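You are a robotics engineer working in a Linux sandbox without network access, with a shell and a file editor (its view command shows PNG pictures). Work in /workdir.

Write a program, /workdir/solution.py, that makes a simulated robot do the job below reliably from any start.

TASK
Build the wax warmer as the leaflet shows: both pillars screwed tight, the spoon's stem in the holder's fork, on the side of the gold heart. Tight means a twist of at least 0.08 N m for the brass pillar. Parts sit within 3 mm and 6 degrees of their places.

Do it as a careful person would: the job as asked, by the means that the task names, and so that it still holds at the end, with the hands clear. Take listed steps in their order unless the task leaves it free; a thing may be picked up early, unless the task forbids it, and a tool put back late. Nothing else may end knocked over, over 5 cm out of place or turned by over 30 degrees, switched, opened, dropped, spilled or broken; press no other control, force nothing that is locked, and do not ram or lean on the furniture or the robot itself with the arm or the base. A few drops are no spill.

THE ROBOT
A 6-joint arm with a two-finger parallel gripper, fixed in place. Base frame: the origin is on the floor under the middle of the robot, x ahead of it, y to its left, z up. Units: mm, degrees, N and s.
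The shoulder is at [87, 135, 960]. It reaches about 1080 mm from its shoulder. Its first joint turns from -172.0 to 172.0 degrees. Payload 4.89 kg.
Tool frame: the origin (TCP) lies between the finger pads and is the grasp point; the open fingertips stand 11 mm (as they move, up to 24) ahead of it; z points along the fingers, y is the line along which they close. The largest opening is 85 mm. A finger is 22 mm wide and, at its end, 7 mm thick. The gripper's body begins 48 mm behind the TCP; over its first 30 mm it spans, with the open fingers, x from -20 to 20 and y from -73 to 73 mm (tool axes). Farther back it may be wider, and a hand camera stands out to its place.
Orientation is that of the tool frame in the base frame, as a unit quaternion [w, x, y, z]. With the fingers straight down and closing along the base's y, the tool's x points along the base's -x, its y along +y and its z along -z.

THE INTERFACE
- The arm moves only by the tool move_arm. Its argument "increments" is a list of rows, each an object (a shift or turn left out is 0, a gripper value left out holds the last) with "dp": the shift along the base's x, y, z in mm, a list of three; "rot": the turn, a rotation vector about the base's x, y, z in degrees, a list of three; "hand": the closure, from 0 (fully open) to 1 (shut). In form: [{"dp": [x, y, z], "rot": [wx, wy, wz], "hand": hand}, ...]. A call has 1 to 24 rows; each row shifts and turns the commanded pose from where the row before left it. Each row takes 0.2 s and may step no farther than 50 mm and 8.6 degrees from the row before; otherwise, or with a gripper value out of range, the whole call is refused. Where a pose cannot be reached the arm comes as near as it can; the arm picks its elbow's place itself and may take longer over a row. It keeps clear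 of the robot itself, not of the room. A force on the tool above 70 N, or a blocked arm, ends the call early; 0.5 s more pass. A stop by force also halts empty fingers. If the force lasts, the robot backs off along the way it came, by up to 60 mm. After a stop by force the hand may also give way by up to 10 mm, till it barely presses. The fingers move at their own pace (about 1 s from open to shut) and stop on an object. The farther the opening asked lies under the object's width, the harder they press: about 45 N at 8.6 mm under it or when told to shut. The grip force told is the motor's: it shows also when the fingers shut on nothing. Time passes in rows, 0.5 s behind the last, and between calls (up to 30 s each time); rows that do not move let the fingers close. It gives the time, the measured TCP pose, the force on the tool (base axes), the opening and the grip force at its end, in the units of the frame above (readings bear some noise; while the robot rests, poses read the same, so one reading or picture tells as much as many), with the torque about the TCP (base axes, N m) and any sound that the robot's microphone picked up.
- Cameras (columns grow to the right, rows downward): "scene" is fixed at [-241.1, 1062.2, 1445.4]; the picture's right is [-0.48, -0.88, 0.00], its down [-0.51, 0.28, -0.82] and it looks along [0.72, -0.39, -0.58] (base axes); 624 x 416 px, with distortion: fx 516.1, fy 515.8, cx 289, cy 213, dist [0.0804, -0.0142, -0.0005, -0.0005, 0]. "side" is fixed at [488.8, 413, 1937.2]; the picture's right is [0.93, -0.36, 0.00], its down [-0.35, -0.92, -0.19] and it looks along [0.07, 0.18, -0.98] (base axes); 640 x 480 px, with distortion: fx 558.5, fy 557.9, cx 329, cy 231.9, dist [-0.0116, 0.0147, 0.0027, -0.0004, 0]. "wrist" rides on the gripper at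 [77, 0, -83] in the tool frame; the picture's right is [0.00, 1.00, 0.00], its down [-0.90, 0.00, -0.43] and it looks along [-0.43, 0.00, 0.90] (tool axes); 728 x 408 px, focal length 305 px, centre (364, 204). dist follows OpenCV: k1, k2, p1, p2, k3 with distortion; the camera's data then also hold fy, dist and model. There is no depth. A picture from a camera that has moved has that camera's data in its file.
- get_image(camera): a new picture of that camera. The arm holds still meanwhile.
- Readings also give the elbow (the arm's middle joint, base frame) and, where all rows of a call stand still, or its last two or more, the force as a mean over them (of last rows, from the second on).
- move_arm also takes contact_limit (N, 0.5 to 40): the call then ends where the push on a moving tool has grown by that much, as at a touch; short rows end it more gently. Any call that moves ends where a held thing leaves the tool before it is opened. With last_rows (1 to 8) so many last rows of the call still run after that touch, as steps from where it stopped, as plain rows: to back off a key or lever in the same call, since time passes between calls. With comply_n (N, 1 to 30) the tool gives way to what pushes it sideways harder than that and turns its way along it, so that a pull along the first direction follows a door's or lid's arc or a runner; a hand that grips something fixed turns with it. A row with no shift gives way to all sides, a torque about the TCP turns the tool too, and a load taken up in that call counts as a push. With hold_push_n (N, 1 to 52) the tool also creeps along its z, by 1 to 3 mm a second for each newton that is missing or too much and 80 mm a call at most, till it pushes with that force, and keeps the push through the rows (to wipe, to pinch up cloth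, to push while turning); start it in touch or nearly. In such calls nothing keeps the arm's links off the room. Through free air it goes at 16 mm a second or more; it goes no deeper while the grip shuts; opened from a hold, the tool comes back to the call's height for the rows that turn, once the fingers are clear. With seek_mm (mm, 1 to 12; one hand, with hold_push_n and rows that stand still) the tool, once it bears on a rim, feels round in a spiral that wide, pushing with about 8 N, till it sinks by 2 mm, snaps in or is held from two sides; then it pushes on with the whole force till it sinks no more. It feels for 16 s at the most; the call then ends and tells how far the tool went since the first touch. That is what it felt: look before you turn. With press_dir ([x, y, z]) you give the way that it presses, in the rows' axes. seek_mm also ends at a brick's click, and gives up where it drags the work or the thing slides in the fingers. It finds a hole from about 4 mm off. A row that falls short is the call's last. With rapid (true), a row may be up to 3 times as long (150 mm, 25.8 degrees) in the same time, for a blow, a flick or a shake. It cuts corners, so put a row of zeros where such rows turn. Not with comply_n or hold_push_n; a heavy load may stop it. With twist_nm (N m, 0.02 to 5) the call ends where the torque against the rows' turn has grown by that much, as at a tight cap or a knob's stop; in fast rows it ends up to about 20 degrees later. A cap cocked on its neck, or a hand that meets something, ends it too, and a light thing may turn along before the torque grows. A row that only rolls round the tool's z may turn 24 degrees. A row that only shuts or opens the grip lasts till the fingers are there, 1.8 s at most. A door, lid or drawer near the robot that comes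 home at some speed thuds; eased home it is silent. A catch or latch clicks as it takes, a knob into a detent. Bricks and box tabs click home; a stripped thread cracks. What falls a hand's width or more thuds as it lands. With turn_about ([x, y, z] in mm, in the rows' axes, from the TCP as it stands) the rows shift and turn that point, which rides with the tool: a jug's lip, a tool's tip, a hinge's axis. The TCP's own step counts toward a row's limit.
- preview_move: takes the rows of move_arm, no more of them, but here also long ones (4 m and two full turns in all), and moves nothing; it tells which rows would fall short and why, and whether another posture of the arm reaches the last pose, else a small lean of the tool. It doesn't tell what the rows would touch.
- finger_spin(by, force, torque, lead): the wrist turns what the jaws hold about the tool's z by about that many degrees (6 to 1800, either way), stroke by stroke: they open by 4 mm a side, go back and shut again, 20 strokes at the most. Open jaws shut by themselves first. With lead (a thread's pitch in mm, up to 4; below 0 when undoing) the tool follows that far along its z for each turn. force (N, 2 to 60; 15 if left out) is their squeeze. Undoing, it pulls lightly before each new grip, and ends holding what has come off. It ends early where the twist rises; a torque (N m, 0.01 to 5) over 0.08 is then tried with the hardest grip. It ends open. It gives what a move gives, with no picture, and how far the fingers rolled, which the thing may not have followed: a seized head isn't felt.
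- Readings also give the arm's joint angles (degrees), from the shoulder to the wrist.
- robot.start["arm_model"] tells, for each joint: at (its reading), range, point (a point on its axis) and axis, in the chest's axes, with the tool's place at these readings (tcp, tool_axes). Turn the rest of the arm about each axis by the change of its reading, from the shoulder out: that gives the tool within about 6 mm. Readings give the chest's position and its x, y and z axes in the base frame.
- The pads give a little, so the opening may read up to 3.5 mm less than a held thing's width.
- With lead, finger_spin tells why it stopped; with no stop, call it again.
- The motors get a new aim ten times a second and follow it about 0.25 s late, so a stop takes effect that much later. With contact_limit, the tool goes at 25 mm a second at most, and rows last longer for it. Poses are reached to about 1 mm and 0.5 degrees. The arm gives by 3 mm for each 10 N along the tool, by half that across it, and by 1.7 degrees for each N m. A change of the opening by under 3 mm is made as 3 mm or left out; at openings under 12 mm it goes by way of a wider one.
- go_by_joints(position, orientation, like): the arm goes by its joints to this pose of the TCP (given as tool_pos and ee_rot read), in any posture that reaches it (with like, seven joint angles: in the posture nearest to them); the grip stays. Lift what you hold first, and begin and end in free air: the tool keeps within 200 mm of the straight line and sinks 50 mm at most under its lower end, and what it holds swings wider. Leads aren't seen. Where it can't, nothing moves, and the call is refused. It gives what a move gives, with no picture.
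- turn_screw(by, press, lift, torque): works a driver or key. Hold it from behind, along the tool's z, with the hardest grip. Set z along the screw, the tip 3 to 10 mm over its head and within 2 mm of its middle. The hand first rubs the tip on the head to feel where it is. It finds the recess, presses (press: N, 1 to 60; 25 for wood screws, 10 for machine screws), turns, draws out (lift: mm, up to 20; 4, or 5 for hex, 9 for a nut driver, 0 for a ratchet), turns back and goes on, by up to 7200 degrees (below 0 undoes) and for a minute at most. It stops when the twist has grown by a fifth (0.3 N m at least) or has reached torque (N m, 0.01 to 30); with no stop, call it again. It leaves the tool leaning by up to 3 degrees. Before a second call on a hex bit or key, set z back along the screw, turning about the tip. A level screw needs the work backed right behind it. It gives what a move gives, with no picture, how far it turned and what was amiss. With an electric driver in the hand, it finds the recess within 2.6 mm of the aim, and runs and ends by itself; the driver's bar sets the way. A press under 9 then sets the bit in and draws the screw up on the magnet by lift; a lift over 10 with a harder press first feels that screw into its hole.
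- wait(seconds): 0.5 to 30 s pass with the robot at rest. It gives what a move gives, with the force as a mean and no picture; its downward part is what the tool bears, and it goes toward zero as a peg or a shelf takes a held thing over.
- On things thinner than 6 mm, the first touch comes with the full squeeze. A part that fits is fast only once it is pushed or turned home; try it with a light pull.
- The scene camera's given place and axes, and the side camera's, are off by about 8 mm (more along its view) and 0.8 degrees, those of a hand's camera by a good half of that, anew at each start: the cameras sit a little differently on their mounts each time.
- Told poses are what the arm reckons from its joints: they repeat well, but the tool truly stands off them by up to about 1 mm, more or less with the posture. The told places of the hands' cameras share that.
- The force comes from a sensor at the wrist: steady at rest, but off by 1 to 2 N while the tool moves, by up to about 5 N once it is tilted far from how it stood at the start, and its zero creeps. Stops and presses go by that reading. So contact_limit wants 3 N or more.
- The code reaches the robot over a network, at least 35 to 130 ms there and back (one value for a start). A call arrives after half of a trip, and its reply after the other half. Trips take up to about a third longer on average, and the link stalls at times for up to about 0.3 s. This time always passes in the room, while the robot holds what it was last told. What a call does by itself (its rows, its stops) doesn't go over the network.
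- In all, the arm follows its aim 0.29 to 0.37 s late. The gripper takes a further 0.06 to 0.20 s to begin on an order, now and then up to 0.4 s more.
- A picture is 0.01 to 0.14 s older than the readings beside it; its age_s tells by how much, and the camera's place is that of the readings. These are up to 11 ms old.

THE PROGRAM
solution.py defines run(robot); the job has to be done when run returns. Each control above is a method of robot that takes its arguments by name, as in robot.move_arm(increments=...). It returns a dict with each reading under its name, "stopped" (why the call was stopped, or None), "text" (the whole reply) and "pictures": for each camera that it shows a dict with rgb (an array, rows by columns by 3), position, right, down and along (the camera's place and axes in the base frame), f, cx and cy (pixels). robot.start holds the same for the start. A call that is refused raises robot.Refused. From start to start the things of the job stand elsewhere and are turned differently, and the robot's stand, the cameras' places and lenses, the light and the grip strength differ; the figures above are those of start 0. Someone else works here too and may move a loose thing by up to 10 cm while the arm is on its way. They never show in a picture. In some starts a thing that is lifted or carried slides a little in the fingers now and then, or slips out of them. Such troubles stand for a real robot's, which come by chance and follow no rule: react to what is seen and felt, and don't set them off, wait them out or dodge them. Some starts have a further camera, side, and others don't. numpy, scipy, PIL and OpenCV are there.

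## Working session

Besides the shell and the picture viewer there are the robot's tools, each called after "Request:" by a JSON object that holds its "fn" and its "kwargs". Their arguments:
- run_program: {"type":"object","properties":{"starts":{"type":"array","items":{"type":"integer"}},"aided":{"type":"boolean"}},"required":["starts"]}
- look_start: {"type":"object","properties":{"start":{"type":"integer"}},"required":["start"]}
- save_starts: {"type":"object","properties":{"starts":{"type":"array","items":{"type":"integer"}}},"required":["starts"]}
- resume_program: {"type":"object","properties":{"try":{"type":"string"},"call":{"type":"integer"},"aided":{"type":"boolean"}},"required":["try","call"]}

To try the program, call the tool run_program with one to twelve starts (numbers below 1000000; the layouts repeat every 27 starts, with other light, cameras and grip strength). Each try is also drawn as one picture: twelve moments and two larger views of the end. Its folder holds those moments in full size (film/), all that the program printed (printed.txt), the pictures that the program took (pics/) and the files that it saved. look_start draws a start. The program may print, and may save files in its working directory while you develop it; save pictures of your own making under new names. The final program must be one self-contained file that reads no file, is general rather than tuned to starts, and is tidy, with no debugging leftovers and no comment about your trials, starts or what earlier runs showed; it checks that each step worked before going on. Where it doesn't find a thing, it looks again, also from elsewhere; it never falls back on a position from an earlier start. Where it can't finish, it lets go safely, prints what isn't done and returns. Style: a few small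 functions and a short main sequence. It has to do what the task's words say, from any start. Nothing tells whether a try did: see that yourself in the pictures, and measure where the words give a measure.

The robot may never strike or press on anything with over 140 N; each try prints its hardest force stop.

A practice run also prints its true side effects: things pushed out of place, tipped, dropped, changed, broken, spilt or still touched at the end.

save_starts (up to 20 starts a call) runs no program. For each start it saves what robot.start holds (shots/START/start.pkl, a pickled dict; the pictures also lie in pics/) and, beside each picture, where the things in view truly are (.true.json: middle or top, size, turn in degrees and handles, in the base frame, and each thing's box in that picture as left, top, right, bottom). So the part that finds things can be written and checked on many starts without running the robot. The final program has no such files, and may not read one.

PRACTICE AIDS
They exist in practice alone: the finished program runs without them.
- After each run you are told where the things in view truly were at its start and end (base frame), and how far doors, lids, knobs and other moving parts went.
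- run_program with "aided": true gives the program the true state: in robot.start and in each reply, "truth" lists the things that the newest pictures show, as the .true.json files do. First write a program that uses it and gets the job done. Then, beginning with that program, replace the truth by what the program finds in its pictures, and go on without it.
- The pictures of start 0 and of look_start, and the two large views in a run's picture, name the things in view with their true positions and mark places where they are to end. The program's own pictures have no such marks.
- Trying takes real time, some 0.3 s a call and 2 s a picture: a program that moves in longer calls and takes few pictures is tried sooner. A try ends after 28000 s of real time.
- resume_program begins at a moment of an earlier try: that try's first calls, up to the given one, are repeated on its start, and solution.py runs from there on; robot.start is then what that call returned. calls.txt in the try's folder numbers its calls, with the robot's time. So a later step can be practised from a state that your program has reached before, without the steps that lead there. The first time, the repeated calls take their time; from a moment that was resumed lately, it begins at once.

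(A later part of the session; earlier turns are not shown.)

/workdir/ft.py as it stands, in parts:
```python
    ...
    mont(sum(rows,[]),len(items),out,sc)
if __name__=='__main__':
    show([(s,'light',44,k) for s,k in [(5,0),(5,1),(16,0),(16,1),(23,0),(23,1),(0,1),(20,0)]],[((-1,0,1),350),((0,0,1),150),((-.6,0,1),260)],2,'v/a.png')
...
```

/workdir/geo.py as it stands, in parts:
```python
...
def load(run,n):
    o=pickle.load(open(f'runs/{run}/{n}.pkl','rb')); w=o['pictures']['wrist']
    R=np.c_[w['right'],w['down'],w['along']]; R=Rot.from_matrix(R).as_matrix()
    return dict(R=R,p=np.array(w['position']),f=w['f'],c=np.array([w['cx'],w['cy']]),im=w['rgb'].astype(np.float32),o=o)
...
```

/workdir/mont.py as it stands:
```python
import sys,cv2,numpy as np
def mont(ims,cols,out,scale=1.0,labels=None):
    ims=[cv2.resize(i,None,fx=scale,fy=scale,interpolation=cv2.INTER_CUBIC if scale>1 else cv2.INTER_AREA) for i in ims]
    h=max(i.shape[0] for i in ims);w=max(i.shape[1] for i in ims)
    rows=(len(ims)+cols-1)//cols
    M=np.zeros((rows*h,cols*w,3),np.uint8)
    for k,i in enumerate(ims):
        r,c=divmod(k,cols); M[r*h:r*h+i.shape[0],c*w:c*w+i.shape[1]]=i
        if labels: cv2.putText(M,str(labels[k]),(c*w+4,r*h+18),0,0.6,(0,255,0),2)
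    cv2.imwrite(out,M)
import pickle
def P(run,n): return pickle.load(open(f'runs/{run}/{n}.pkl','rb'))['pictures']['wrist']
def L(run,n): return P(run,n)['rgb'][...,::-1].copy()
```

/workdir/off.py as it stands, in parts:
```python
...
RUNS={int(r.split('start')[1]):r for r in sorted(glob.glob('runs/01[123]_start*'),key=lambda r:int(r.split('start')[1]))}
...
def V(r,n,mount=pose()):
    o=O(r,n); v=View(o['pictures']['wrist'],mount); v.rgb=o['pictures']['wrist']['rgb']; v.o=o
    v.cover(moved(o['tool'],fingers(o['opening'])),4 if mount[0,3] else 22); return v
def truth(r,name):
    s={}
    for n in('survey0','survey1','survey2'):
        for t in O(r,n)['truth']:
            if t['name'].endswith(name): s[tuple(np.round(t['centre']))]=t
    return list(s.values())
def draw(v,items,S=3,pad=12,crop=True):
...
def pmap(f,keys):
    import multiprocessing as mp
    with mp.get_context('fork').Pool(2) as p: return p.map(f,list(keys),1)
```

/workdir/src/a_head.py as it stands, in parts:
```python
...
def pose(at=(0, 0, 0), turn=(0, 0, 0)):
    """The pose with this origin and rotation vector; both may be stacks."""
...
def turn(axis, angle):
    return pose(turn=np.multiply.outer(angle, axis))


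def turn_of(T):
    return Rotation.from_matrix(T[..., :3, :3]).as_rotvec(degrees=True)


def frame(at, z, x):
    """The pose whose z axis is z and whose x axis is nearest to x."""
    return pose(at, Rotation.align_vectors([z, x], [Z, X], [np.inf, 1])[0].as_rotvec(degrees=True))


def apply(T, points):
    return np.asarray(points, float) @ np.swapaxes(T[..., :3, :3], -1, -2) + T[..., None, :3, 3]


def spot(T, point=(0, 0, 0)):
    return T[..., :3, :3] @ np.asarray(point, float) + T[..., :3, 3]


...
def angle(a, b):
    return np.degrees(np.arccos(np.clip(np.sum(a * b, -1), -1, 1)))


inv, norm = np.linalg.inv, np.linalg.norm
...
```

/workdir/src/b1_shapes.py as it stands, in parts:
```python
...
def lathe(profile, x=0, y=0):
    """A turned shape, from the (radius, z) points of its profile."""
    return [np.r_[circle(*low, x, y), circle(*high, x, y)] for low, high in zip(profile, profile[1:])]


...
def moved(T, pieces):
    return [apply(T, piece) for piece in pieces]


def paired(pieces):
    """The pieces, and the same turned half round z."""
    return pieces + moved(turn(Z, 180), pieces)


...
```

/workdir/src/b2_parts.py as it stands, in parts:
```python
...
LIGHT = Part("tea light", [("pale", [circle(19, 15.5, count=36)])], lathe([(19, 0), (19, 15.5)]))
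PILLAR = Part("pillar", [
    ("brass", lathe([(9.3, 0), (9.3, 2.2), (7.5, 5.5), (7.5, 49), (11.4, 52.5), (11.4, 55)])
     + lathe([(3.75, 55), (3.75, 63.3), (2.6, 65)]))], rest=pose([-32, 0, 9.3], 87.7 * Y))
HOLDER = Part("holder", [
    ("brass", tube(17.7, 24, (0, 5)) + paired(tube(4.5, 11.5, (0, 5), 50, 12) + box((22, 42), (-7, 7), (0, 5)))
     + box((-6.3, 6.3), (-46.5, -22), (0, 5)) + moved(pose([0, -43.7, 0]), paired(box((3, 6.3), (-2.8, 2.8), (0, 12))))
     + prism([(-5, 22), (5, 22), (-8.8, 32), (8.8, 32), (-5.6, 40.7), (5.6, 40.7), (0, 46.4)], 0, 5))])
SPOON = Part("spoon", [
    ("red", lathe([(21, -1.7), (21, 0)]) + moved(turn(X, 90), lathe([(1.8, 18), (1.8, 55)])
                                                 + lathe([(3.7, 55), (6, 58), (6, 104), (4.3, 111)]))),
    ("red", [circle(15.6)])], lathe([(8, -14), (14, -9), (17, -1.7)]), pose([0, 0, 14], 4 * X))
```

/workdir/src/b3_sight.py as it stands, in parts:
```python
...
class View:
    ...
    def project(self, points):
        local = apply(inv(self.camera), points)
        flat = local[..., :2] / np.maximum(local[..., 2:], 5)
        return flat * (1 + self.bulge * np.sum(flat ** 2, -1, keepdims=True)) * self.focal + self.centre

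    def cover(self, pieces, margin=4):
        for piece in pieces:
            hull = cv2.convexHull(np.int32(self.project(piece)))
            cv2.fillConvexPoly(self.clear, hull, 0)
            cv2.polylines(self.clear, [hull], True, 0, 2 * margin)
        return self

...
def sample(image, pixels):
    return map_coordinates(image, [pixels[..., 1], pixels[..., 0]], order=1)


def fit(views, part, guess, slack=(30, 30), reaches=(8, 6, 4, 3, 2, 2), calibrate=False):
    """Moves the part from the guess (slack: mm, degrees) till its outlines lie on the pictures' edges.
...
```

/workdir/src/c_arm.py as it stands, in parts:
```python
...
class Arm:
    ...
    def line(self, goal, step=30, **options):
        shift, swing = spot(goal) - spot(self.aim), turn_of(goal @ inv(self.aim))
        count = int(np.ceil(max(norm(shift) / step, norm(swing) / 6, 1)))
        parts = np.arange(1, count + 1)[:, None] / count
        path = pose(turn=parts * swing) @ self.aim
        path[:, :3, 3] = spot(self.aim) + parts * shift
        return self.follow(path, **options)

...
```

```bash
cd /workdir; cat > t1.py <<'E'
from off import *
def one(s):
    r=RUNS[s]; t=truth(r,'base')[0]; B0=pose(np.array(t['centre'])+3*Z,-45*Z); t0=time.time()
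    vs=[V(r,n) for n in NAMES if os.path.exists(f'{r}/{n}.pkl')]; c0=vs[0].camera
    B,sup=fit(vs,BASE,B0,reaches=(12,10,8,6,4,3,2,2,2),calibrate=True); M=inv(c0)@vs[0].camera; dt=time.time()-t0
    per=[]
    for v in vs:
        b,q=fit([v],BASE,B,(1,.3),(2,2,2)); per.append(spot(inv(B)@b))
    return s,B,M,np.r_[spot(inv(B0)@B),turn_of(inv(B0)@B),spot(M),turn_of(M),np.abs(per).max(0),sup]
C=[f'cal{k}' for k in range(5)]; S=[f'survey{k}' for k in range(3)]
for NAMES in (C,['cal0','cal2','cal4']+S,['cal0','cal4']+S,C+S):
    R=pmap(one,RUNS); A=np.array([r[3] for r in R]); print(NAMES); print(A.mean(0)); print(A.std(0))
print(A)
pickle.dump({r[0]:r[1:3] for r in R},open('cal.pkl','wb'))
E
python3 t1.py
```

```text
['cal0', 'cal1', 'cal2', 'cal3', 'cal4']
[-0.12 -0.08  0.92 -0.26 -0.09  0.25  1.05 -1.78 -0.08 -0.37  0.34 -0.18  0.36  0.29  0.53  0.8 ]
[0.6  0.68 0.5  0.14 0.12 0.37 3.3  1.88 5.92 0.26 0.34 0.38 0.14 0.1  0.11 0.03]
['cal0', 'cal2', 'cal4', 'survey0', 'survey1', 'survey2']
[-0.05 -0.11  0.31  0.12 -0.09  0.02  1.57 -1.21  0.48 -0.15  0.17  0.03  0.31  0.25  0.54  0.81]
[0.6  0.68 2.49 0.21 0.09 0.07 2.85 2.12 5.94 0.27 0.24 0.27 0.13 0.1  0.13 0.03]
['cal0', 'cal4', 'survey0', 'survey1', 'survey2']
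[-0.   -0.09  0.32  0.11 -0.05  0.03  1.61 -1.18  0.62 -0.15  0.16  0.03  0.24  0.24  0.38  0.8 ]
[0.61 0.67 3.32 0.15 0.09 0.06 2.86 2.23 4.89 0.27 0.23 0.26 0.1  0.1  0.12 0.03]
['cal0', 'cal1', 'cal2', 'cal3', 'cal4', 'survey0', 'survey1', 'survey2']
[-0.1  -0.06  0.9  -0.32 -0.07  0.01  1.55 -1.1  -0.15 -0.18  0.18  0.03  0.4   0.3   0.53  0.83]
[0.6  0.69 0.48 0.12 0.07 0.05 2.88 1.95 5.9  0.27 0.24 0.27 0.14 0.11 0.12 0.02]
[[  0.45   0.7    1.75  -0.35  -0.03   0.04  -1.61  -5.44   8.16  -0.62  -0.06   0.02   0.77   0.54   0.8    0.82]
 [  0.48   0.14   0.69  -0.38  -0.11   0.03   2.71   1.93   2.69  -0.14   0.43  -0.01   0.43   0.34   0.66   0.84]
 [ -1.34   1.05   0.91  -0.19  -0.12   0.16   3.21   2.18  -2.19  -0.23   0.16   0.17   0.49   0.21   0.34   0.82]
 [ -0.17   0.98   1.39  -0.29  -0.21   0.01  -3.44   0.27   2.73  -0.43   0.34   0.29   0.59   0.32   0.53   0.8 ]
 [  0.56  -1.     0.61  -0.45  -0.11  -0.02   3.35  -1.85  -4.69  -0.68   0.04   0.07   0.4    0.3    0.65   0.84]
 [  0.73  -0.35   1.1   -0.55  -0.08  -0.02   2.66  -1.33  -3.27  -0.36   0.56   0.41   0.24   0.19   0.59   0.82]
 [  0.16  -0.66   1.23  -0.42  -0.12  -0.02  -0.12  -0.83   2.34   0.3    0.59  -0.18   0.41   0.33   0.52   0.83]
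 [ -0.22   0.33   0.13  -0.4   -0.12  -0.04   3.25  -1.76  -0.85  -0.43  -0.3    0.14   0.51   0.36   0.66   0.81]
 [ -0.44  -0.32   0.73  -0.33  -0.09   0.05  -0.21  -2.26  -1.67  -0.43   0.09  -0.02   0.14   0.15   0.24   0.86]
 [  0.51   1.16   1.4   -0.19  -0.12  -0.     3.51   1.48 -10.21  -0.31   0.24  -0.08   0.41   0.22   0.43   0.84]
 [  0.14  -0.92   0.84  -0.36  -0.07  -0.    -0.6   -4.84   2.92  -0.01  -0.25   0.21   0.41   0.24   0.51   0.8 ]
 [ -0.03  -0.04   0.59  -0.34  -0.17  -0.03   4.13  -0.62  -0.84  -0.67   0.14  -0.29   0.19   0.19   0.47   0.86]
 [ -0.83  -1.08   0.27  -0.43  -0.02  -0.01   5.33  -2.03 -10.02  -0.39   0.22   0.47   0.38   0.27   0.71   0.87]
 [ -0.48   0.19   1.13  -0.12  -0.04  -0.01  -2.91   0.73  -6.45  -0.02  -0.22   0.15   0.55   0.38   0.53   0.8 ]
 [ -0.37  -0.53   1.02  -0.22  -0.07   0.     5.23  -1.59   3.57  -0.16   0.44  -0.04   0.36   0.27   0.47   0.79]
 [  0.27   0.12   1.29  -0.45  -0.08   0.02  -3.91  -1.43   9.43  -0.06  -0.06  -0.12   0.31   0.3    0.6    0.85]
 [  0.96  -1.16   1.64   0.04   0.08   0.12   3.35   1.71  -3.62   0.16   0.2    0.01   0.32   0.27   0.58   0.82]
 [ -0.76  -0.9    0.78  -0.14   0.09  -0.01   2.13   0.15  15.18   0.27  -0.08   0.02   0.32   0.57   0.43   0.82]
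 [  0.28  -0.12   0.86  -0.36  -0.04  -0.01   0.71  -0.18   0.25  -0.11   0.23   0.33   0.29   0.17   0.42   0.83]
 [  0.28  -0.3   -0.15  -0.32  -0.08  -0.07   2.1   -1.91  -0.14  -0.25   0.36   0.23   0.64   0.3    0.63   0.76]
 [ -0.06   0.08   0.51  -0.39  -0.03   0.07   0.13  -0.11  -7.37  -0.11   0.28  -0.57   0.35   0.35   0.5    0.82]
 [ -0.23   1.     0.16  -0.24  -0.03  -0.04   4.92  -4.14  -6.29  -0.06   0.2    0.48   0.34   0.2    0.39   0.81]
 [ -1.39  -0.39   1.33  -0.36  -0.03   0.     0.12  -1.13   5.31   0.1    0.4   -0.22   0.38   0.46   0.59   0.83]
 [ -0.24   0.65   1.45  -0.31  -0.13  -0.06  -2.24  -3.4   -2.55   0.08   0.15  -0.46   0.45   0.45   0.43   0.81]
 [ -0.86  -0.04   0.83  -0.37   0.02   0.02   6.85  -1.18   3.71  -0.06   0.43  -0.32   0.26   0.2    0.56   0.85]]
```

```bash
cd /workdir; cat > t2.py <<'E'
from off import *
CAL=pickle.load(open('cal.pkl','rb'))
def level(B): return frame(spot(B),Z,B[:3,0])
def ortho(s,n,x0,x1,y0,y1,z,S,step=20):
    B,M=CAL[s]; B=level(B); v=V(RUNS[s],n,M)
    xs,ys=np.meshgrid(np.arange(x0,x1,1/S),np.arange(y1,y0,-1/S))
    u=v.project(apply(B,np.stack([xs,ys,0*xs+z],-1))).astype('f4')
    im=cv2.remap(v.rgb[...,::-1].copy(),u[...,0],u[...,1],cv2.INTER_CUBIC); g=im.copy()
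    for a in range(-(-x0//step)*step,x1,step): cv2.line(g,(int((a-x0)*S),0),(int((a-x0)*S),9999),(255,0,0),1); cv2.putText(im,str(a),(int((a-x0)*S),10),0,.33,(0,0,0))
    for a in range(-(-y0//step)*step,y1,step): cv2.line(g,(0,int((y1-a)*S)),(9999,int((y1-a)*S)),(255,0,0),1); cv2.putText(im,str(a),(0,int((y1-a)*S)),0,.33,(0,0,0))
    return cv2.addWeighted(im,.75,g,.25,0)
if __name__=='__main__':
    mont([ortho(20,'survey2',50,320,-70,110,-8,2.6),ortho(20,'survey1',50,320,-70,110,-8,2.6),ortho(20,'survey0',-250,20,-70,110,-6,2.6),ortho(20,'survey1',-250,20,-70,110,-6,2.6)],2,'v/a.png')
E
python3 t2.py; ls runs/011_start20
```

```text
cal0.pkl
cal1.pkl
cal2.pkl
cal3.pkl
cal4.pkl
calls.txt
film
film.png
first.pkl
holder3_0.pkl
holder3_1.pkl
light0_0.pkl
light0_1.pkl
pics
pillar1_0.pkl
pillar1_1.pkl
pillar2_0.pkl
pillar2_1.pkl
printed.txt
solution.py
spoon4_0.pkl
spoon4_1.pkl
survey0.pkl
survey1.pkl
survey2.pkl
```

View /workdir/v/a.png

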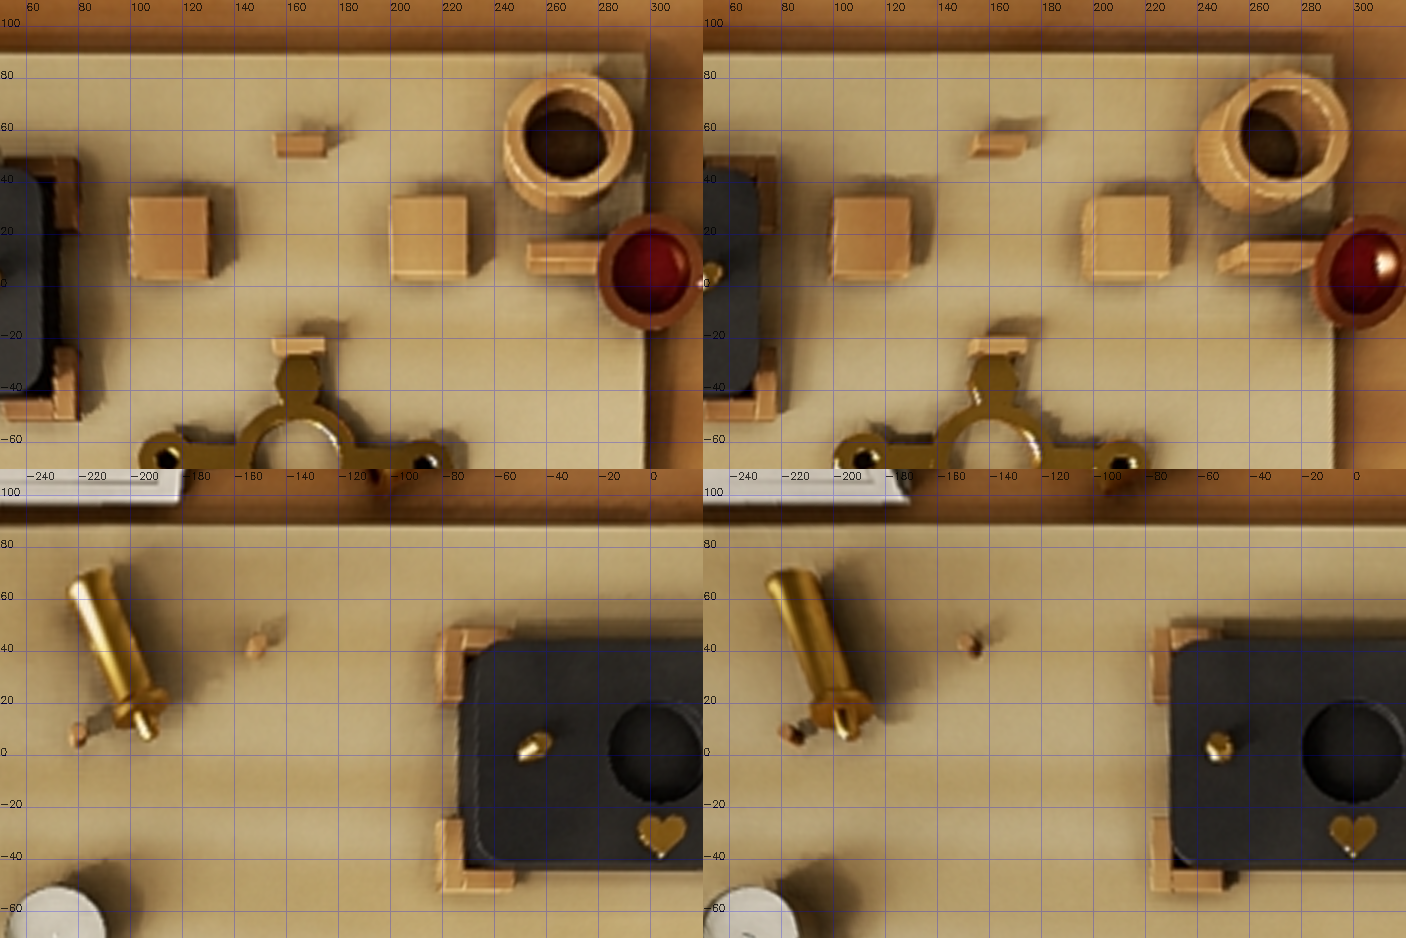

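```bash
cd /workdir; cat > t3.py <<'E'
from t2 import *
A=np.array([np.hstack([ortho(s,'survey0',-520,-120,-120,330,-25,1.3,40),ortho(s,'survey1',-120,120,-120,330,-25,1.3,40),ortho(s,'survey2',120,560,-120,330,-25,1.3,40)]) for s in RUNS])
cv2.imwrite('v/a.png',np.median(A,0).astype(np.uint8))
ims=[]
for s in RUNS:
    B,M=CAL[s]; B=level(B); v=V(RUNS[s],'survey1',M)
    xs,ys=np.meshgrid(np.arange(-320,340,2.4),np.arange(180,-110,-2.4)); u=v.project(apply(B,np.stack([xs,ys,0*xs-10],-1))).astype('f4')
    ims.append(cv2.remap(v.rgb[...,::-1].copy(),u[...,0],u[...,1],cv2.INTER_LINEAR))
mont(ims,5,'v/b.png',1,list(RUNS))
E
python3 t3.py
```

```text
(no output)
```

View /workdir/v/a.png

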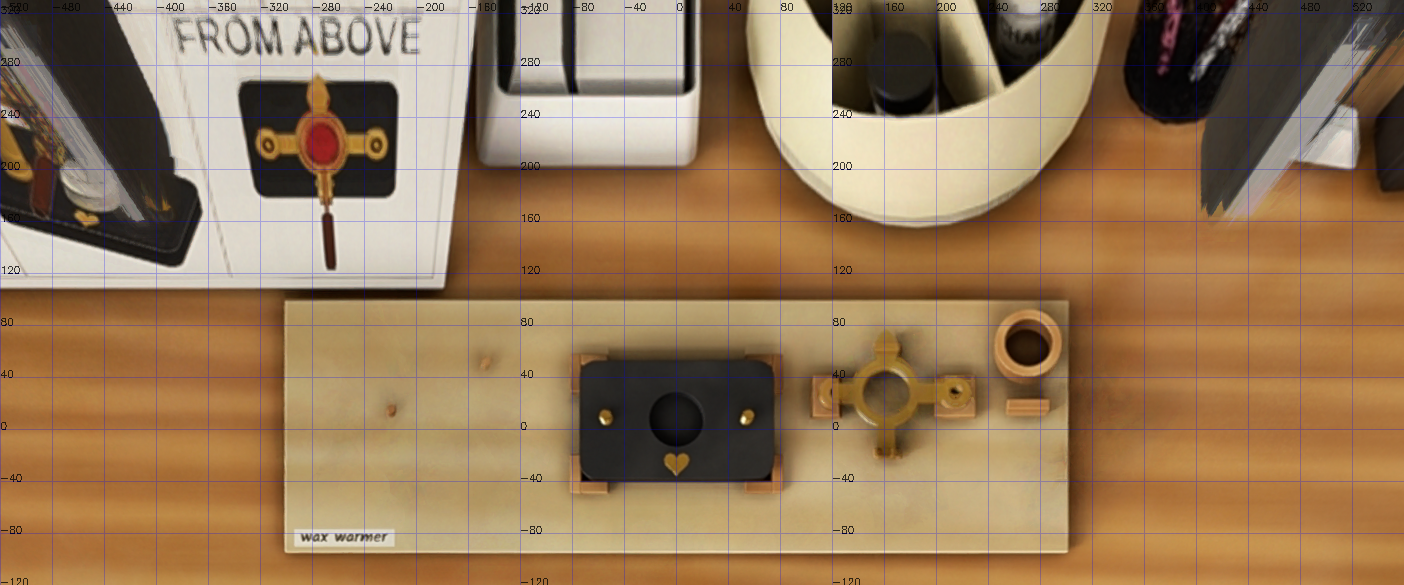

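View /workdir/v/b.png

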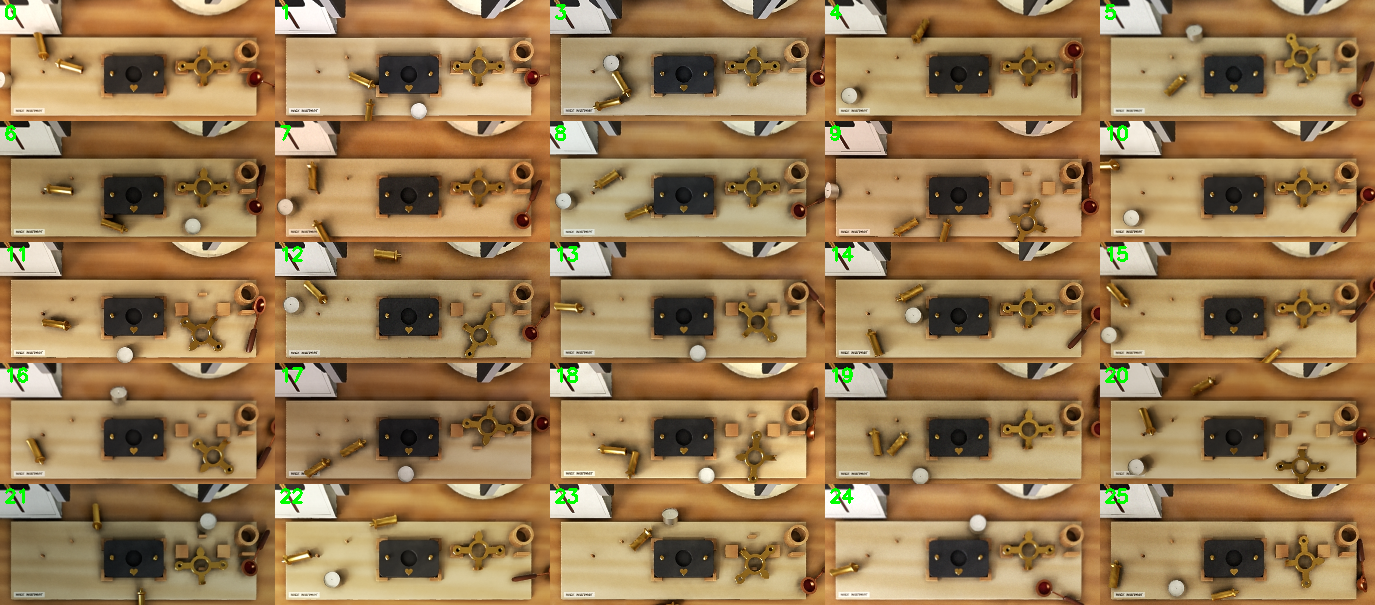

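```bash
cd /workdir; cat >> src/b2_parts.py <<'E'
# The workplace in the base's frame (origin: the middle of its top; x along the studs; the heart towards -y).
DESK, BOARD = -25, -16
STANDS = (box((-300, 300), (-95, 95), (DESK, BOARD))
          + paired(box((52, 79), (22, 51), (BOARD, -6)) + box((52, 79), (-51, -22), (BOARD, -6)))
          + moved(pose([165, 19, 0]), paired(box((35, 65), (-15, 16), (BOARD, -8))
                                             + box((-10, 10), (33, 44), (BOARD, -8))))
          + lathe([(24, BOARD), (24, 2)], 266, 55) + box((250, 282), (9, 18), (BOARD, 2))
          + lathe([(3, BOARD), (3, -8)], -220, 8) + lathe([(3, BOARD), (3, -8)], -151, 42))
BACKDROP = ([box((-610, -178), (y, 500), (DESK, 1.45 * (y - 103) + DESK + 10))[0] for y in range(105, 290, 7)]
            + box((-180, 700), (195, 500), (DESK, 45)) + lathe([(127, DESK), (127, 105)], 185, 280)
            + lathe([(55, DESK), (55, 135)], 385, 276))


E
cat >> src/b3_sight.py <<'E'
def sightings(views, part, floor, places, allowed=True):
    """Yields poses at which the part, lying on the floor, looks like the pictures: the best first.

    The places are a grid of points in the floor's frame, 2 mm apart.
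    """
    points = apply(floor, places)
    pixels = [view.project(points) for view in views]
    weights = [sample(view.clear, at) / norm(points - spot(view.camera), axis=-1) ** 12
               for view, at in zip(views, pixels)]
    total = np.sum(weights, 0)
    yaws = np.arange(0, 360, 10 if part is not LIGHT else 360)
    scores = np.zeros((len(yaws), *total.shape), np.float32)
    for colour, pieces in part.looks:
        plan = sum(sample(view.shades[colour], at) * weight for view, at, weight in zip(views, pixels, weights))
        plan = plan / np.maximum(total, 1e-60)
        plan = np.float32(np.where(total > 0, plan, np.median(plan[total > 0])))
        for score, yaw in zip(scores, yaws):
            inside = np.zeros((131, 131), np.float32)
            for piece in moved(turn(Z, yaw) @ part.rest, pieces):
                cv2.fillConvexPoly(inside, cv2.convexHull(np.int32(piece[:, :2] * 8 + 65 * 16)), 1, shift=4)
            around = cv2.dilate(inside, np.ones((9, 9))) - inside
            score += cv2.filter2D(plan, -1, inside / inside.sum() - around / around.sum())
    best = scores.max(0) * (total > 0) * allowed
    while best.max() > 0:
        cell = np.unravel_index(np.argmax(best), best.shape)
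        yield floor @ pose(places[cell] * [1, 1, 0], yaws[np.argmax(scores[:, *cell])] * Z) @ part.rest
        best[norm(places - places[cell], axis=-1) < 22] = 0


def grid(xs, ys, z):
    return np.stack(np.meshgrid(np.arange(*xs, 2.0), np.arange(*ys, 2.0), [z]), -1)[:, :, 0]


E
cat > t4.py <<'E'
from off import *
from itertools import islice
CAL=pickle.load(open('cal.pkl','rb'))
def level(B): return frame(spot(B),Z,B[:3,0])
def flips(part,T):
    m=spot(T,part.middle if part is PILLAR else (0,0,0)); return [T]+([pose(m,180*Z)@pose(-m)@T] if part in(PILLAR,HOLDER) else [])
def one(s):
    r=RUNS[s]; B,M=CAL[s]; B=level(B); vs=[V(r,f'survey{k}',M).cover(moved(B,BACKDROP),0) for k in range(3)]; out=f'{s:2d} '; res=[]; t0=time.time()
    for part,n in((SPOON,1),(HOLDER,1),(LIGHT,1),(PILLAR,2)):
        G=grid((-480,520),(-330,200),{SPOON:10,HOLDER:10,LIGHT:13,PILLAR:7}[part])
        C=[]
        for g in islice(sightings(vs,part,B@pose(BOARD*Z),G),5):
            T,q=max((fit(vs,part,h,(20,20),(10,8,6,4,3,2,2)) for h in flips(part,g)),key=lambda a:a[1])
            e=min(norm(spot(T,part.middle)-t['centre']) for t in truth(r,part.name)); C.append((q,e,T))
        out+=f' | {part.name[:4]} '+' '.join('%.2f%s'%(q,'(%.0f)'%e if e<15 else '') for q,e,_ in C)
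        for k in range(n):
            q,e,T=max(C,key=lambda c:c[0]); res.append((part.name,T)); C=[c for c in C if norm(spot(c[2],part.middle)-spot(T,part.middle))>15]
            for v in vs: v.cover(moved(T,part.pieces),1)
    print(out,'%.1fs'%(time.time()-t0),flush=True); return s,res
if __name__=='__main__': pickle.dump(dict(pmap(one,RUNS)),open('coarse.pkl','wb'))
E
python3 t4.py
```

```text
 0  | spoo 0.77(3) 0.46(12) 0.25 0.49 0.11 | hold 0.66(5) 0.20 0.25 0.20 0.19 | tea  1.00(3) 0.34 0.27 0.30 0.33 | pill 0.81(11) 0.56(14) 0.34 0.82(11) 0.44 2.0s
 1  | spoo 0.74(3) 0.40(10) 0.26 0.30 0.38(14) | hold 0.81(3) 0.19 0.24 0.22 0.21 | tea  0.96(1) 0.35 0.24 0.29 0.28 | pill 0.68(2) 0.89(1) 0.38 0.61(10) 0.33 2.0s
 3  | spoo 0.72(4) 0.30 0.34(7) 0.35 0.16 | hold 0.78(4) 0.24 0.16 0.20 0.19 | tea  0.97(1) 0.41 0.32 0.33 0.29 | pill 0.89(3) 0.77(5) 0.36 0.40 0.36 2.1s
 4  | spoo 0.75(2) 0.39(2) 0.23 0.19 0.39 | hold 0.70(5) 0.20 0.24 0.25 0.23 | tea  1.00(2) 0.41 0.45 0.37 0.29 | pill 0.81(2) 0.65(2) 0.36 0.67(10) 0.31 2.1s
 5  | spoo 0.66(2) 0.32 0.36(8) 0.13 0.16 | hold 0.70(2) 0.22 0.23 0.25 0.20 | tea  0.91(2) 0.35 0.31 0.37 0.29 | pill 0.96(2) 0.73(1) 0.60(12) 0.31 0.36 1.9s
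 6  | spoo 0.78(1) 0.35(11) 0.26 0.20 0.28 | hold 0.72(3) 0.23 0.19 0.13 0.21 | tea  1.00(1) 0.36 0.29 0.34 0.32 | pill 0.80(2) 0.73(2) 0.47(14) 0.35 0.38 1.9s
 7  | spoo 0.92(1) 0.39 0.21 0.39(11) 0.09 | hold 0.72(2) 0.21 0.26 0.21 0.17 | tea  0.99(2) 0.35 0.36 0.35 0.42 | pill 0.75(3) 0.59(5) 0.62(11) 0.50 0.54(12) 1.9s
 8  | spoo 0.98(1) 0.23 0.24(6) 0.27 0.17 | hold 0.76(4) 0.18 0.20 0.27 0.13 | tea  0.97(1) 0.33 0.30 0.35 0.38 | pill 0.89(1) 0.93(1) 0.52 0.46 0.50 2.1s
 9  | spoo 0.71(3) 0.29 0.27 0.35 0.39(6) | hold 0.76(2) 0.19 0.16 0.19 0.18 | tea  0.63(11) 0.36 0.32 0.26 0.26 | pill 0.93(2) 0.86(2) 0.46 0.44(9) 0.40 1.9s
10  | spoo 0.78(1) 0.26 0.37(5) 0.78(2) 0.32 | hold 0.75(5) 0.20 0.21 0.22 0.17 | tea  1.00(1) 0.36 0.30 0.31 0.32 | pill 0.92(2) 0.73(2) 0.53 0.35 0.53(10) 2.0s
11  | spoo 0.77(2) 0.36(2) 0.40 0.16 0.62(2) | hold 0.82(3) 0.15 0.18 0.18 0.21 | tea  0.98(1) 0.35 0.35 0.30 0.28 | pill 0.82(1) 0.79(1) 0.51(11) 0.41 0.36 1.9s
12  | spoo 0.89(1) 0.29 0.33(3) 0.19 0.21(14) | hold 0.70(4) 0.23 0.20 0.19 0.23 | tea  1.00(1) 0.31 0.33 0.36 0.26 | pill 0.83(3) 0.76(5) 0.71(10) 0.82(3) 0.77(5) 2.0s
13  | spoo 0.54(2) 0.31 0.17 0.11 0.12 | hold 0.70(1) 0.23 0.25 0.22 0.22 | tea  0.93(1) 0.38 0.32 0.34 0.29 | pill 0.89(2) 0.72(1) 0.67(10) 0.34 0.33 2.1s
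14  | spoo 0.80(1) 0.24 0.29(9) 0.21 0.79(1) | hold 0.76(3) 0.22 0.15 0.22 0.23 | tea  1.00(2) 0.28 0.32 0.41 0.32 | pill 0.85(2) 0.87(2) 0.61(10) 0.51 0.54(13) 2.1s
15  | spoo 0.62(1) 0.25(6) 0.27 0.28 0.15 | hold 0.63(3) 0.22 0.24 0.21 0.18 | tea  1.00(1) 0.41 0.30 0.36 0.35 | pill 0.80(2) 0.66(6) 0.45 0.42 0.33(11) 2.1s
16  | spoo 0.56(2) 0.27(6) 0.24 0.12 0.18 | hold 0.76(1) 0.17 0.16 0.19 0.18 | tea  0.93(0) 0.35 0.37 0.24 0.30 | pill 0.66(5) 0.54(3) 0.31 0.31 0.41 2.1s
17  | spoo 0.71(2) 0.50(7) 0.18 0.54(14) 0.17 | hold 0.73(3) 0.23 0.25 0.31 0.21 | tea  0.94(2) 0.34 0.41 0.37 0.29 | pill 0.90(2) 0.90(2) 0.54(9) 0.36 0.51 2.1s
18  | spoo 0.57(3) 0.37 0.31 0.32 0.40(8) | hold 0.82(3) 0.23 0.17 0.20 0.21 | tea  0.94(1) 0.35 0.32 0.34 0.28 | pill 0.84(2) 0.59(3) 0.45 0.47(15) 0.40 1.9s
19  | spoo 0.30 0.36 0.22 0.38(5) 0.15 | hold 0.70(4) 0.22 0.19 0.23 0.24 | tea  0.98(2) 0.35 0.31 0.28 0.36 | pill 0.84(4) 0.81(2) 0.86(4) 0.40 0.45 1.9s
20  | spoo 0.78(5) 0.25 0.52 0.43 0.30 | hold 0.85(2) 0.22 0.19 0.20 0.18 | tea  0.84(2) 0.36 0.29 0.35 0.34 | pill 0.73(5) 0.72(1) 0.34 0.39 0.47 1.7s
22  | spoo 0.85(2) 0.36(12) 0.44 0.20 0.20 | hold 0.72(5) 0.20 0.21 0.24 0.21 | tea  0.98(2) 0.37 0.27 0.32 0.40 | pill 0.84(1) 0.85(3) 0.50(14) 0.61(11) 0.43 1.8s
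21  | spoo 0.89(1) 0.38(15) 0.17 0.21 0.13 | hold 0.74(4) 0.21 0.23 0.22 0.19 | tea  0.98(1) 0.36 0.29 0.31 0.31 | pill 0.74(1) 0.77(1) 0.81(0) 0.46(9) 0.30 1.9s
24  | spoo 0.76(3) 0.47 0.46(4) 0.17 0.16 | hold 0.74(4) 0.19 0.19 0.24 0.20 | tea  1.00(2) 0.33 0.37 0.35 0.29 | pill 0.90(1) 0.79(2) 0.69(12) 0.43 0.45 2.0s
23  | spoo 0.88(1) 0.33(11) 0.23 0.14 0.22 | hold 0.75(3) 0.19 0.23 0.24 0.20 | tea  0.89(2) 0.34 0.36 0.31 0.14 | pill 0.93(3) 0.79(2) 0.60(11) 0.40 0.33 2.0s
25  | spoo 0.72(2) 0.41 0.25 0.42(2) 0.30(11) | hold 0.72(3) 0.18 0.25 0.23 0.17 | tea  1.00(0) 0.50 0.30 0.36 0.27 | pill 0.83(2) 0.86(2) 0.33 0.41 0.38 2.0s
```

```bash
cd /workdir; cat >> src/b3_sight.py <<'E'
def best_fit(views, part, guess, tries=12):
    """Like fit, but also from poses round the best one so far, some of them turned end for end."""
    random = np.random.default_rng(0)
    best = guess, -1
    for k in range(tries):
        middle = spot(best[0], part.middle)
        shake = random.normal(0, [4, 4, 4, 10, 10, 4]) * (k > 1)
        start = pose(middle + shake[:3], shake[3:]) @ turn(Z, 180 * (k % 4 == 1)) @ pose(-middle) @ best[0]
        best = max(best, fit(views, part, start, reaches=(10, 8, 6, 4, 3, 2, 2)), key=lambda found: found[1])
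    return best


E
cat > t5.py <<'E'
from t4 import *
PARTS={p.name:p for p in(SPOON,HOLDER,LIGHT,PILLAR)}
def close(s,part,T,M):
    fs=glob.glob(f'{RUNS[s]}/{part.name.split()[-1]}?_0.pkl'); c=[[V(RUNS[s],os.path.basename(f)[:-5]+k,M) for k in'01'] for f in fs]
    return min(c,key=lambda vs:norm(np.mean([v.project(spot(T,part.middle)[None])[0] for v in vs],0)-[364,162]))
def one(s):
    r=RUNS[s]; B,M=CAL[s]; B=level(B); vs=[V(r,f'survey{k}',M).cover(moved(B,BACKDROP),0) for k in range(3)]; out=f'{s:2d} '; res=[]; t0=time.time()
    for part in(SPOON,HOLDER,LIGHT,PILLAR,PILLAR):
        G=grid((-480,520),(-330,200),{SPOON:10,HOLDER:10,LIGHT:13,PILLAR:7}[part])
        g=next(sightings(vs,part,B@pose(BOARD*Z),G)); T,q=best_fit(vs,part,g)
        cv=close(s,part,T,M); T2,q2=best_fit(cv,part,T)
        t=min(truth(r,part.name),key=lambda t:norm(spot(T2,part.middle)-t['centre']))
        out+=f'|{part.name[:2]} %.2f %.2f d%.0f/%.0f e%s t%.0f'%(q,q2,norm(spot(T,part.middle)-spot(T2,part.middle)),angle(T[:3,2],T2[:3,2]),np.round(spot(T2,part.middle)-t['centre']).astype(int),angle(T2[:3,2],Z)-t['tilt'])
        res.append((part.name,T,T2,q,q2))
        for v in vs: v.cover(moved(T,part.pieces),1)
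    print(out,'%.0fs'%(time.time()-t0),flush=True); return s,res
if __name__=='__main__': pickle.dump(dict(pmap(one,RUNS)),open('fine.pkl','wb'))
E
python3 t5.py
```

```text
 0 |sp 0.77 0.90 d3/28 e[1 0 2] t0|ho 0.68 0.66 d3/1 e[3 2 2] t1|te 1.00 1.00 d1/1 e[1 1 3] t1|pi 0.84 0.87 d3/6 e[0 0 3] t-0|pi 0.61 0.87 d14/178 e[0 0 2] t2 4s
 1 |sp 0.74 0.97 d3/26 e[1 0 0] t0|ho 0.81 0.74 d1/2 e[2 1 2] t1|te 0.98 0.92 d2/2 e[1 0 2] t1|pi 0.73 0.82 d2/2 e[0 0 3] t2|pi 0.90 0.95 d0/0 e[0 0 1] t-1 4s
 3 |sp 0.73 0.80 d2/22 e[1 2 1] t1|ho 0.79 0.80 d0/1 e[2 3 2] t0|te 0.97 0.93 d0/1 e[0 0 1] t3|pi 0.90 0.97 d2/1 e[-1  1  2] t-1|pi 0.80 0.62 d7/3 e[ 2  2 -2] t-1 4s
 4 |sp 0.77 0.97 d2/27 e[0 0 1] t0|ho 0.71 0.70 d2/2 e[3 2 1] t0|te 1.00 0.88 d0/1 e[2 0 1] t4|pi 0.83 0.78 d1/1 e[0 0 2] t1|pi 0.67 0.77 d2/9 e[0 0 2] t1 4s
 5 |sp 0.67 0.85 d2/19 e[ 0 -1  1] t1|ho 0.70 0.70 d2/1 e[-2  0  1] t1|te 0.91 0.97 d1/2 e[ 0 -1  2] t-0|pi 0.96 0.99 d0/1 e[1 0 2] t0|pi 0.73 0.83 d1/2 e[ 0 -1  2] t0 4s
 6 |sp 0.82 0.88 d1/6 e[0 0 1] t0|ho 0.74 0.74 d1/1 e[2 0 1] t1|te 1.00 0.88 d1/8 e[ 1 -1  0] t5|pi 0.82 0.88 d1/2 e[ 1 -1  1] t-1|pi 0.73 0.94 d0/1 e[ 0 -1  1] t0 4s
 7 |sp 0.97 0.95 d1/1 e[ 1 -1  1] t-0|ho 0.74 0.70 d1/0 e[2 1 1] t0|te 1.00 0.90 d1/1 e[1 0 1] t3|pi 0.79 0.97 d2/5 e[ 0 -1  1] t0|pi 0.65 0.90 d5/3 e[0 0 1] t1 4s
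 8 |sp 0.98 0.96 d1/1 e[0 0 0] t0|ho 0.80 0.70 d2/1 e[2 1 1] t1|te 0.98 0.88 d1/3 e[0 0 1] t1|pi 0.89 0.93 d0/1 e[0 0 1] t0|pi 0.95 0.97 d0/1 e[0 0 1] t0 4s
 9 |sp 0.71 0.80 d3/23 e[0 0 1] t0|ho 0.78 0.70 d2/0 e[-2  2  3] t-1|te 0.95 1.00 d1/3 e[-1  0  1] t0|pi 0.93 0.94 d0/1 e[-1 -1  2] t0|pi 0.86 0.91 d0/1 e[ 0 -1  2] t-1 4s
11 |sp 0.77 0.90 d1/12 e[-1 -1  1] t-1|ho 0.83 0.81 d0/0 e[-2 -1  1] t0|te 0.99 0.90 d0/3 e[ 0 -1  0] t4|pi 0.83 0.93 d1/2 e[-1 -1  1] t-0|pi 0.82 0.86 d1/3 e[-1  0  1] t2 4s
12 |sp 0.94 0.93 d1/2 e[0 0 1] t0|ho 0.72 0.73 d3/0 e[ 0 -3  2] t0|te 1.00 0.96 d2/4 e[-1  0  1] t1|pi 0.89 0.78 d3/1 e[ 0 -1  2] t3|pi 0.78 0.86 d4/6 e[ 0 -1  1] t1 4s
13 |sp 0.57 0.79 d2/25 e[-1  0  0] t-0|ho 0.71 0.73 d1/2 e[1 0 1] t2|te 0.94 0.96 d1/3 e[-1  0  1] t0|pi 0.90 0.97 d1/1 e[-1  0  1] t0|pi 0.76 0.81 d1/3 e[0 0 0] t-0 4s
14 |sp 0.87 0.90 d2/3 e[-1  0  1] t1|ho 0.77 0.73 d1/1 e[2 2 3] t1|te 1.00 0.96 d1/2 e[ 0 -2  1] t5|pi 0.87 0.93 d0/1 e[-1  0  2] t-0|pi 0.91 0.94 d1/0 e[0 0 2] t0 4s
15 |sp 0.68 0.81 d3/7 e[-1  0  1] t0|ho 0.64 0.63 d2/2 e[1 1 1] t1|te 1.00 0.93 d1/1 e[-1  0  2] t1|pi 0.79 0.83 d0/1 e[-1 -1  2] t1|pi 0.68 0.78 d5/7 e[-1  0  2] t2 4s
16 |sp 0.61 0.79 d3/29 e[0 1 1] t1|ho 0.77 0.71 d3/4 e[-1  0  3] t-1|te 0.94 0.98 d2/2 e[0 0 2] t-1|pi 0.71 0.90 d4/6 e[0 0 2] t-0|pi 0.56 0.55 d2/4 e[ 3 -1 -2] t1 4s
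17 |sp 0.72 0.86 d1/25 e[ 0 -1  1] t2|ho 0.76 0.72 d2/1 e[-2 -3  3] t1|te 0.95 0.96 d2/1 e[ 0 -1  3] t1|pi 0.89 0.95 d0/0 e[ 0 -1  2] t-0|pi 0.91 0.95 d0/1 e[ 0 -1  2] t-0 4s
18 |sp 0.73 0.78 d1/5 e[-1  1  1] t0|ho 0.83 0.78 d1/1 e[-2  3  1] t-1|te 0.96 0.94 d0/3 e[-1 -1  0] t4|pi 0.84 0.93 d1/1 e[-1  0  1] t0|pi 0.61 0.94 d3/3 e[-1  0  1] t-0 4s
19 |sp 0.29 0.47 d8/24 e[-72  -7   5] t0|ho 0.73 0.67 d3/3 e[2 1 1] t2|te 0.98 0.99 d2/4 e[ 0 -1  2] t0|pi 0.87 0.93 d1/0 e[ 1 -1  2] t1|pi 0.84 0.95 d1/1 e[ 1 -1  2] t-0 4s
20 |sp 0.79 0.70 d6/5 e[-1 -2 -3] t0|ho 0.85 0.78 d1/0 e[1 1 0] t0|te 0.85 0.88 d1/2 e[ 0 -1 -1] t3|pi 0.77 0.88 d4/1 e[-1 -1  0] t0|pi 0.74 0.86 d1/1 e[-1 -1  0] t2 3s
21 |sp 0.86 0.90 d1/3 e[0 0 0] t0|ho 0.76 0.76 d1/2 e[3 3 1] t2|te 0.99 0.98 d1/1 e[0 0 1] t2|pi 0.79 0.85 d1/1 e[0 0 0] t-0|pi 0.76 0.91 d1/1 e[1 0 1] t0 4s
22 |sp 0.87 0.93 d1/5 e[ 1  0 -2] t1|ho 0.73 0.68 d3/1 e[2 2 1] t1|te 0.99 0.93 d1/4 e[1 0 0] t5|pi 0.84 0.93 d1/2 e[0 0 0] t-1|pi 0.85 0.84 d1/4 e[1 0 1] t0 4s
23 |sp 0.94 0.89 d1/1 e[0 1 2] t0|ho 0.77 0.77 d0/0 e[-1 -2  2] t1|te 0.91 0.92 d2/4 e[-1  1  2] t-0|pi 0.95 0.98 d0/0 e[-1  1  2] t-0|pi 0.79 0.84 d0/1 e[-1  0  1] t1 4s
24 |sp 0.76 0.92 d3/32 e[1 0 1] t-0|ho 0.75 0.70 d2/1 e[2 2 1] t0|te 1.00 0.99 d2/1 e[1 1 2] t1|pi 0.91 0.95 d2/1 e[1 0 2] t2|pi 0.81 0.90 d0/1 e[1 1 2] t1 4s
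25 |sp 0.71 0.80 d0/2 e[-1  2  1] t1|ho 0.73 0.72 d2/0 e[ 2 -1  2] t1|te 1.00 0.99 d2/3 e[-1  0  2] t1|pi 0.87 0.92 d0/1 e[0 0 2] t0|pi 0.87 0.83 d0/0 e[-1  1  2] t0 3smultiprocessing.pool.RemoteTraceback: 
"""
Traceback (most recent call last):
  File "/workdir/t5.py", line 11, in one
    cv=close(s,part,T,M); T2,q2=best_fit(cv,part,T)
  File "/workdir/t5.py", line 4, in close
    fs=glob.glob(f'{RUNS[s]}/{part.name.split()[-1]}?_0.pkl'); c=[[V(RUNS[s],os.path.basename(f)[:-5]+k,M) for k in'01'] for f in fs]
                                                                   ~^^^^^^^^^^^^^^^^^^^^^^^^^^^^^^^^^^^^^^
  File "/workdir/off.py", line 12, in V
    o=O(r,n); v=View(o['pictures']['wrist'],mount); v.rgb=o['pictures']['wrist']['rgb']; v.o=o
  File "/workdir/off.py", line 10, in O
    def O(r,n): return pickle.load(open(f'{r}/{n}.pkl','rb'))
                                   ~~~~^^^^^^^^^^^^^^^^^^^^^
FileNotFoundError: [Errno 2] No such file or directory: 'runs/012_start10/pillar0_1.pkl'
"""

The above exception was the direct cause of the following exception:

Traceback (most recent call last):
  File "/workdir/t5.py", line 17, in <module>
    if __name__=='__main__': pickle.dump(dict(pmap(one,RUNS)),open('fine.pkl','wb'))
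                                              ~~~~^^^^^^^^^^
  File "/workdir/off.py", line 34, in pmap
    with mp.get_context('fork').Pool(2) as p: return p.map(f,list(keys),1)
                                                     ~~~~~^^^^^^^^^^^^^^^^
FileNotFoundError: [Errno 2] No such file or directory: 'runs/012_start10/pillar0_1.pkl'
```

```bash
cd /workdir; sed -i "s/for f in fs\]/for f in fs if os.path.exists(f[:-5]+'1.pkl')] or [[V(RUNS[s],'survey0',M)]]/" t5.py; python3 t5.py >/dev/null; cat > t6.py <<'E'
from t5 import *
F=pickle.load(open('fine.pkl','rb')); ims=[];lab=[]
for a in sys.argv[2:]:
    s,k,j=map(int,a.split(',')); name,T,T2,q,q2=F[s][k]; part=PARTS[name]; M=CAL[s][1]
    v=close(s,part,T,M)[j] if j<2 else V(RUNS[s],f'survey{j-2}',M)
    im=draw(v,[(part,T2 if j<2 else T)],3 if part is not LIGHT else 4,8 if j<2 else 40); ims.append(im[:440,:470]); lab.append(a)
mont(ims,int(sys.argv[1]),'v/a.png',1,lab)
E
python3 t6.py 3 3,4,0 16,4,0 19,0,4 20,0,0 0,1,0 22,2,0
```

```text
(no output)
```

View /workdir/v/a.png

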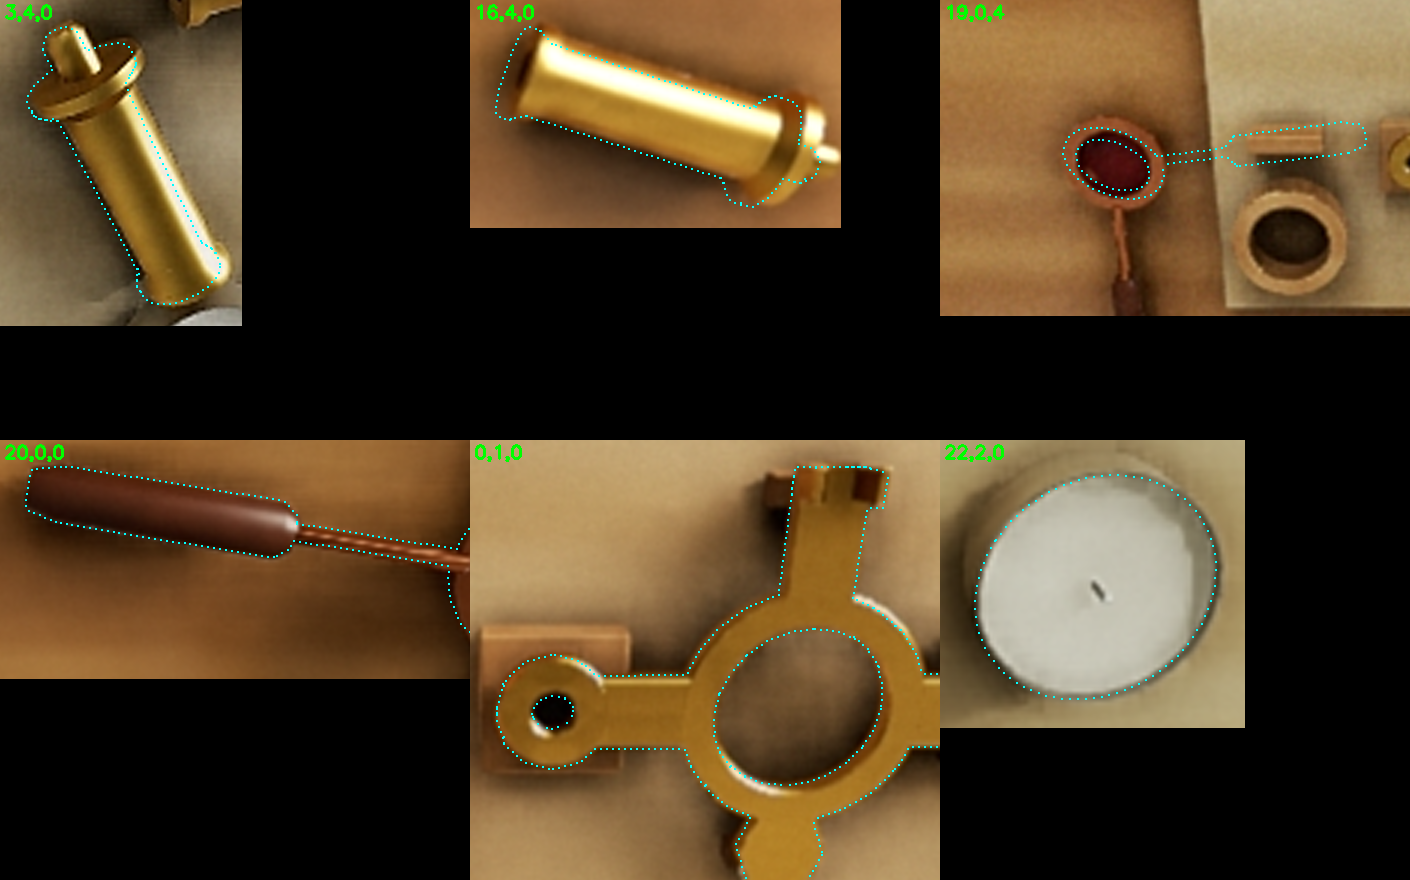

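```bash
cd /workdir; cat > t7.py <<'E'
from t5 import *
F=pickle.load(open('fine.pkl','rb'))
def feats(rgb):
    rgb=np.float32(rgb); L=cv2.GaussianBlur(np.log(rgb+12),(0,0),.6); r,g,b=np.moveaxis(rgb,-1,0)
    a=L@np.float32([-.3,.9,-.6])
    glint=np.clip((g-190)/50,0,1)
    c=rgb.copy(); c[...,2]*=1-.65*glint; Lc=cv2.GaussianBlur(np.log(c+12),(0,0),.6)
    lin=cv2.GaussianBlur((g-b-.35*(r-g))/255,(0,0),.6)
    return [a,Lc@np.float32([-.3,.9,-.6]),L@np.float32([-.9,1.6,-.6]),lin*1.3]
rows=[[] for _ in range(5)]
for s,k,j in[(3,4,0),(16,4,0),(16,4,1),(0,3,0),(4,4,0),(7,4,0),(15,4,1),(12,3,0)]:
    name,T,T2,q,q2=F[s][k]; v=close(s,PILLAR,T,CAL[s][1])[j]; u=tuple(np.round(v.project(spot(T2,PILLAR.middle)[None])[0]))
    im=cv2.getRectSubPix(v.rgb.copy(),(125,125),u); rows[0].append(im[...,::-1])
    for i,f in enumerate(feats(im)): rows[i+1].append(np.dstack([np.clip(90+330*(f-np.median(f)),0,255).astype('u1')]*3))
mont(sum(rows,[]),8,'v/a.png',1.4)
E
python3 t7.py
```

```text
(no output)
```

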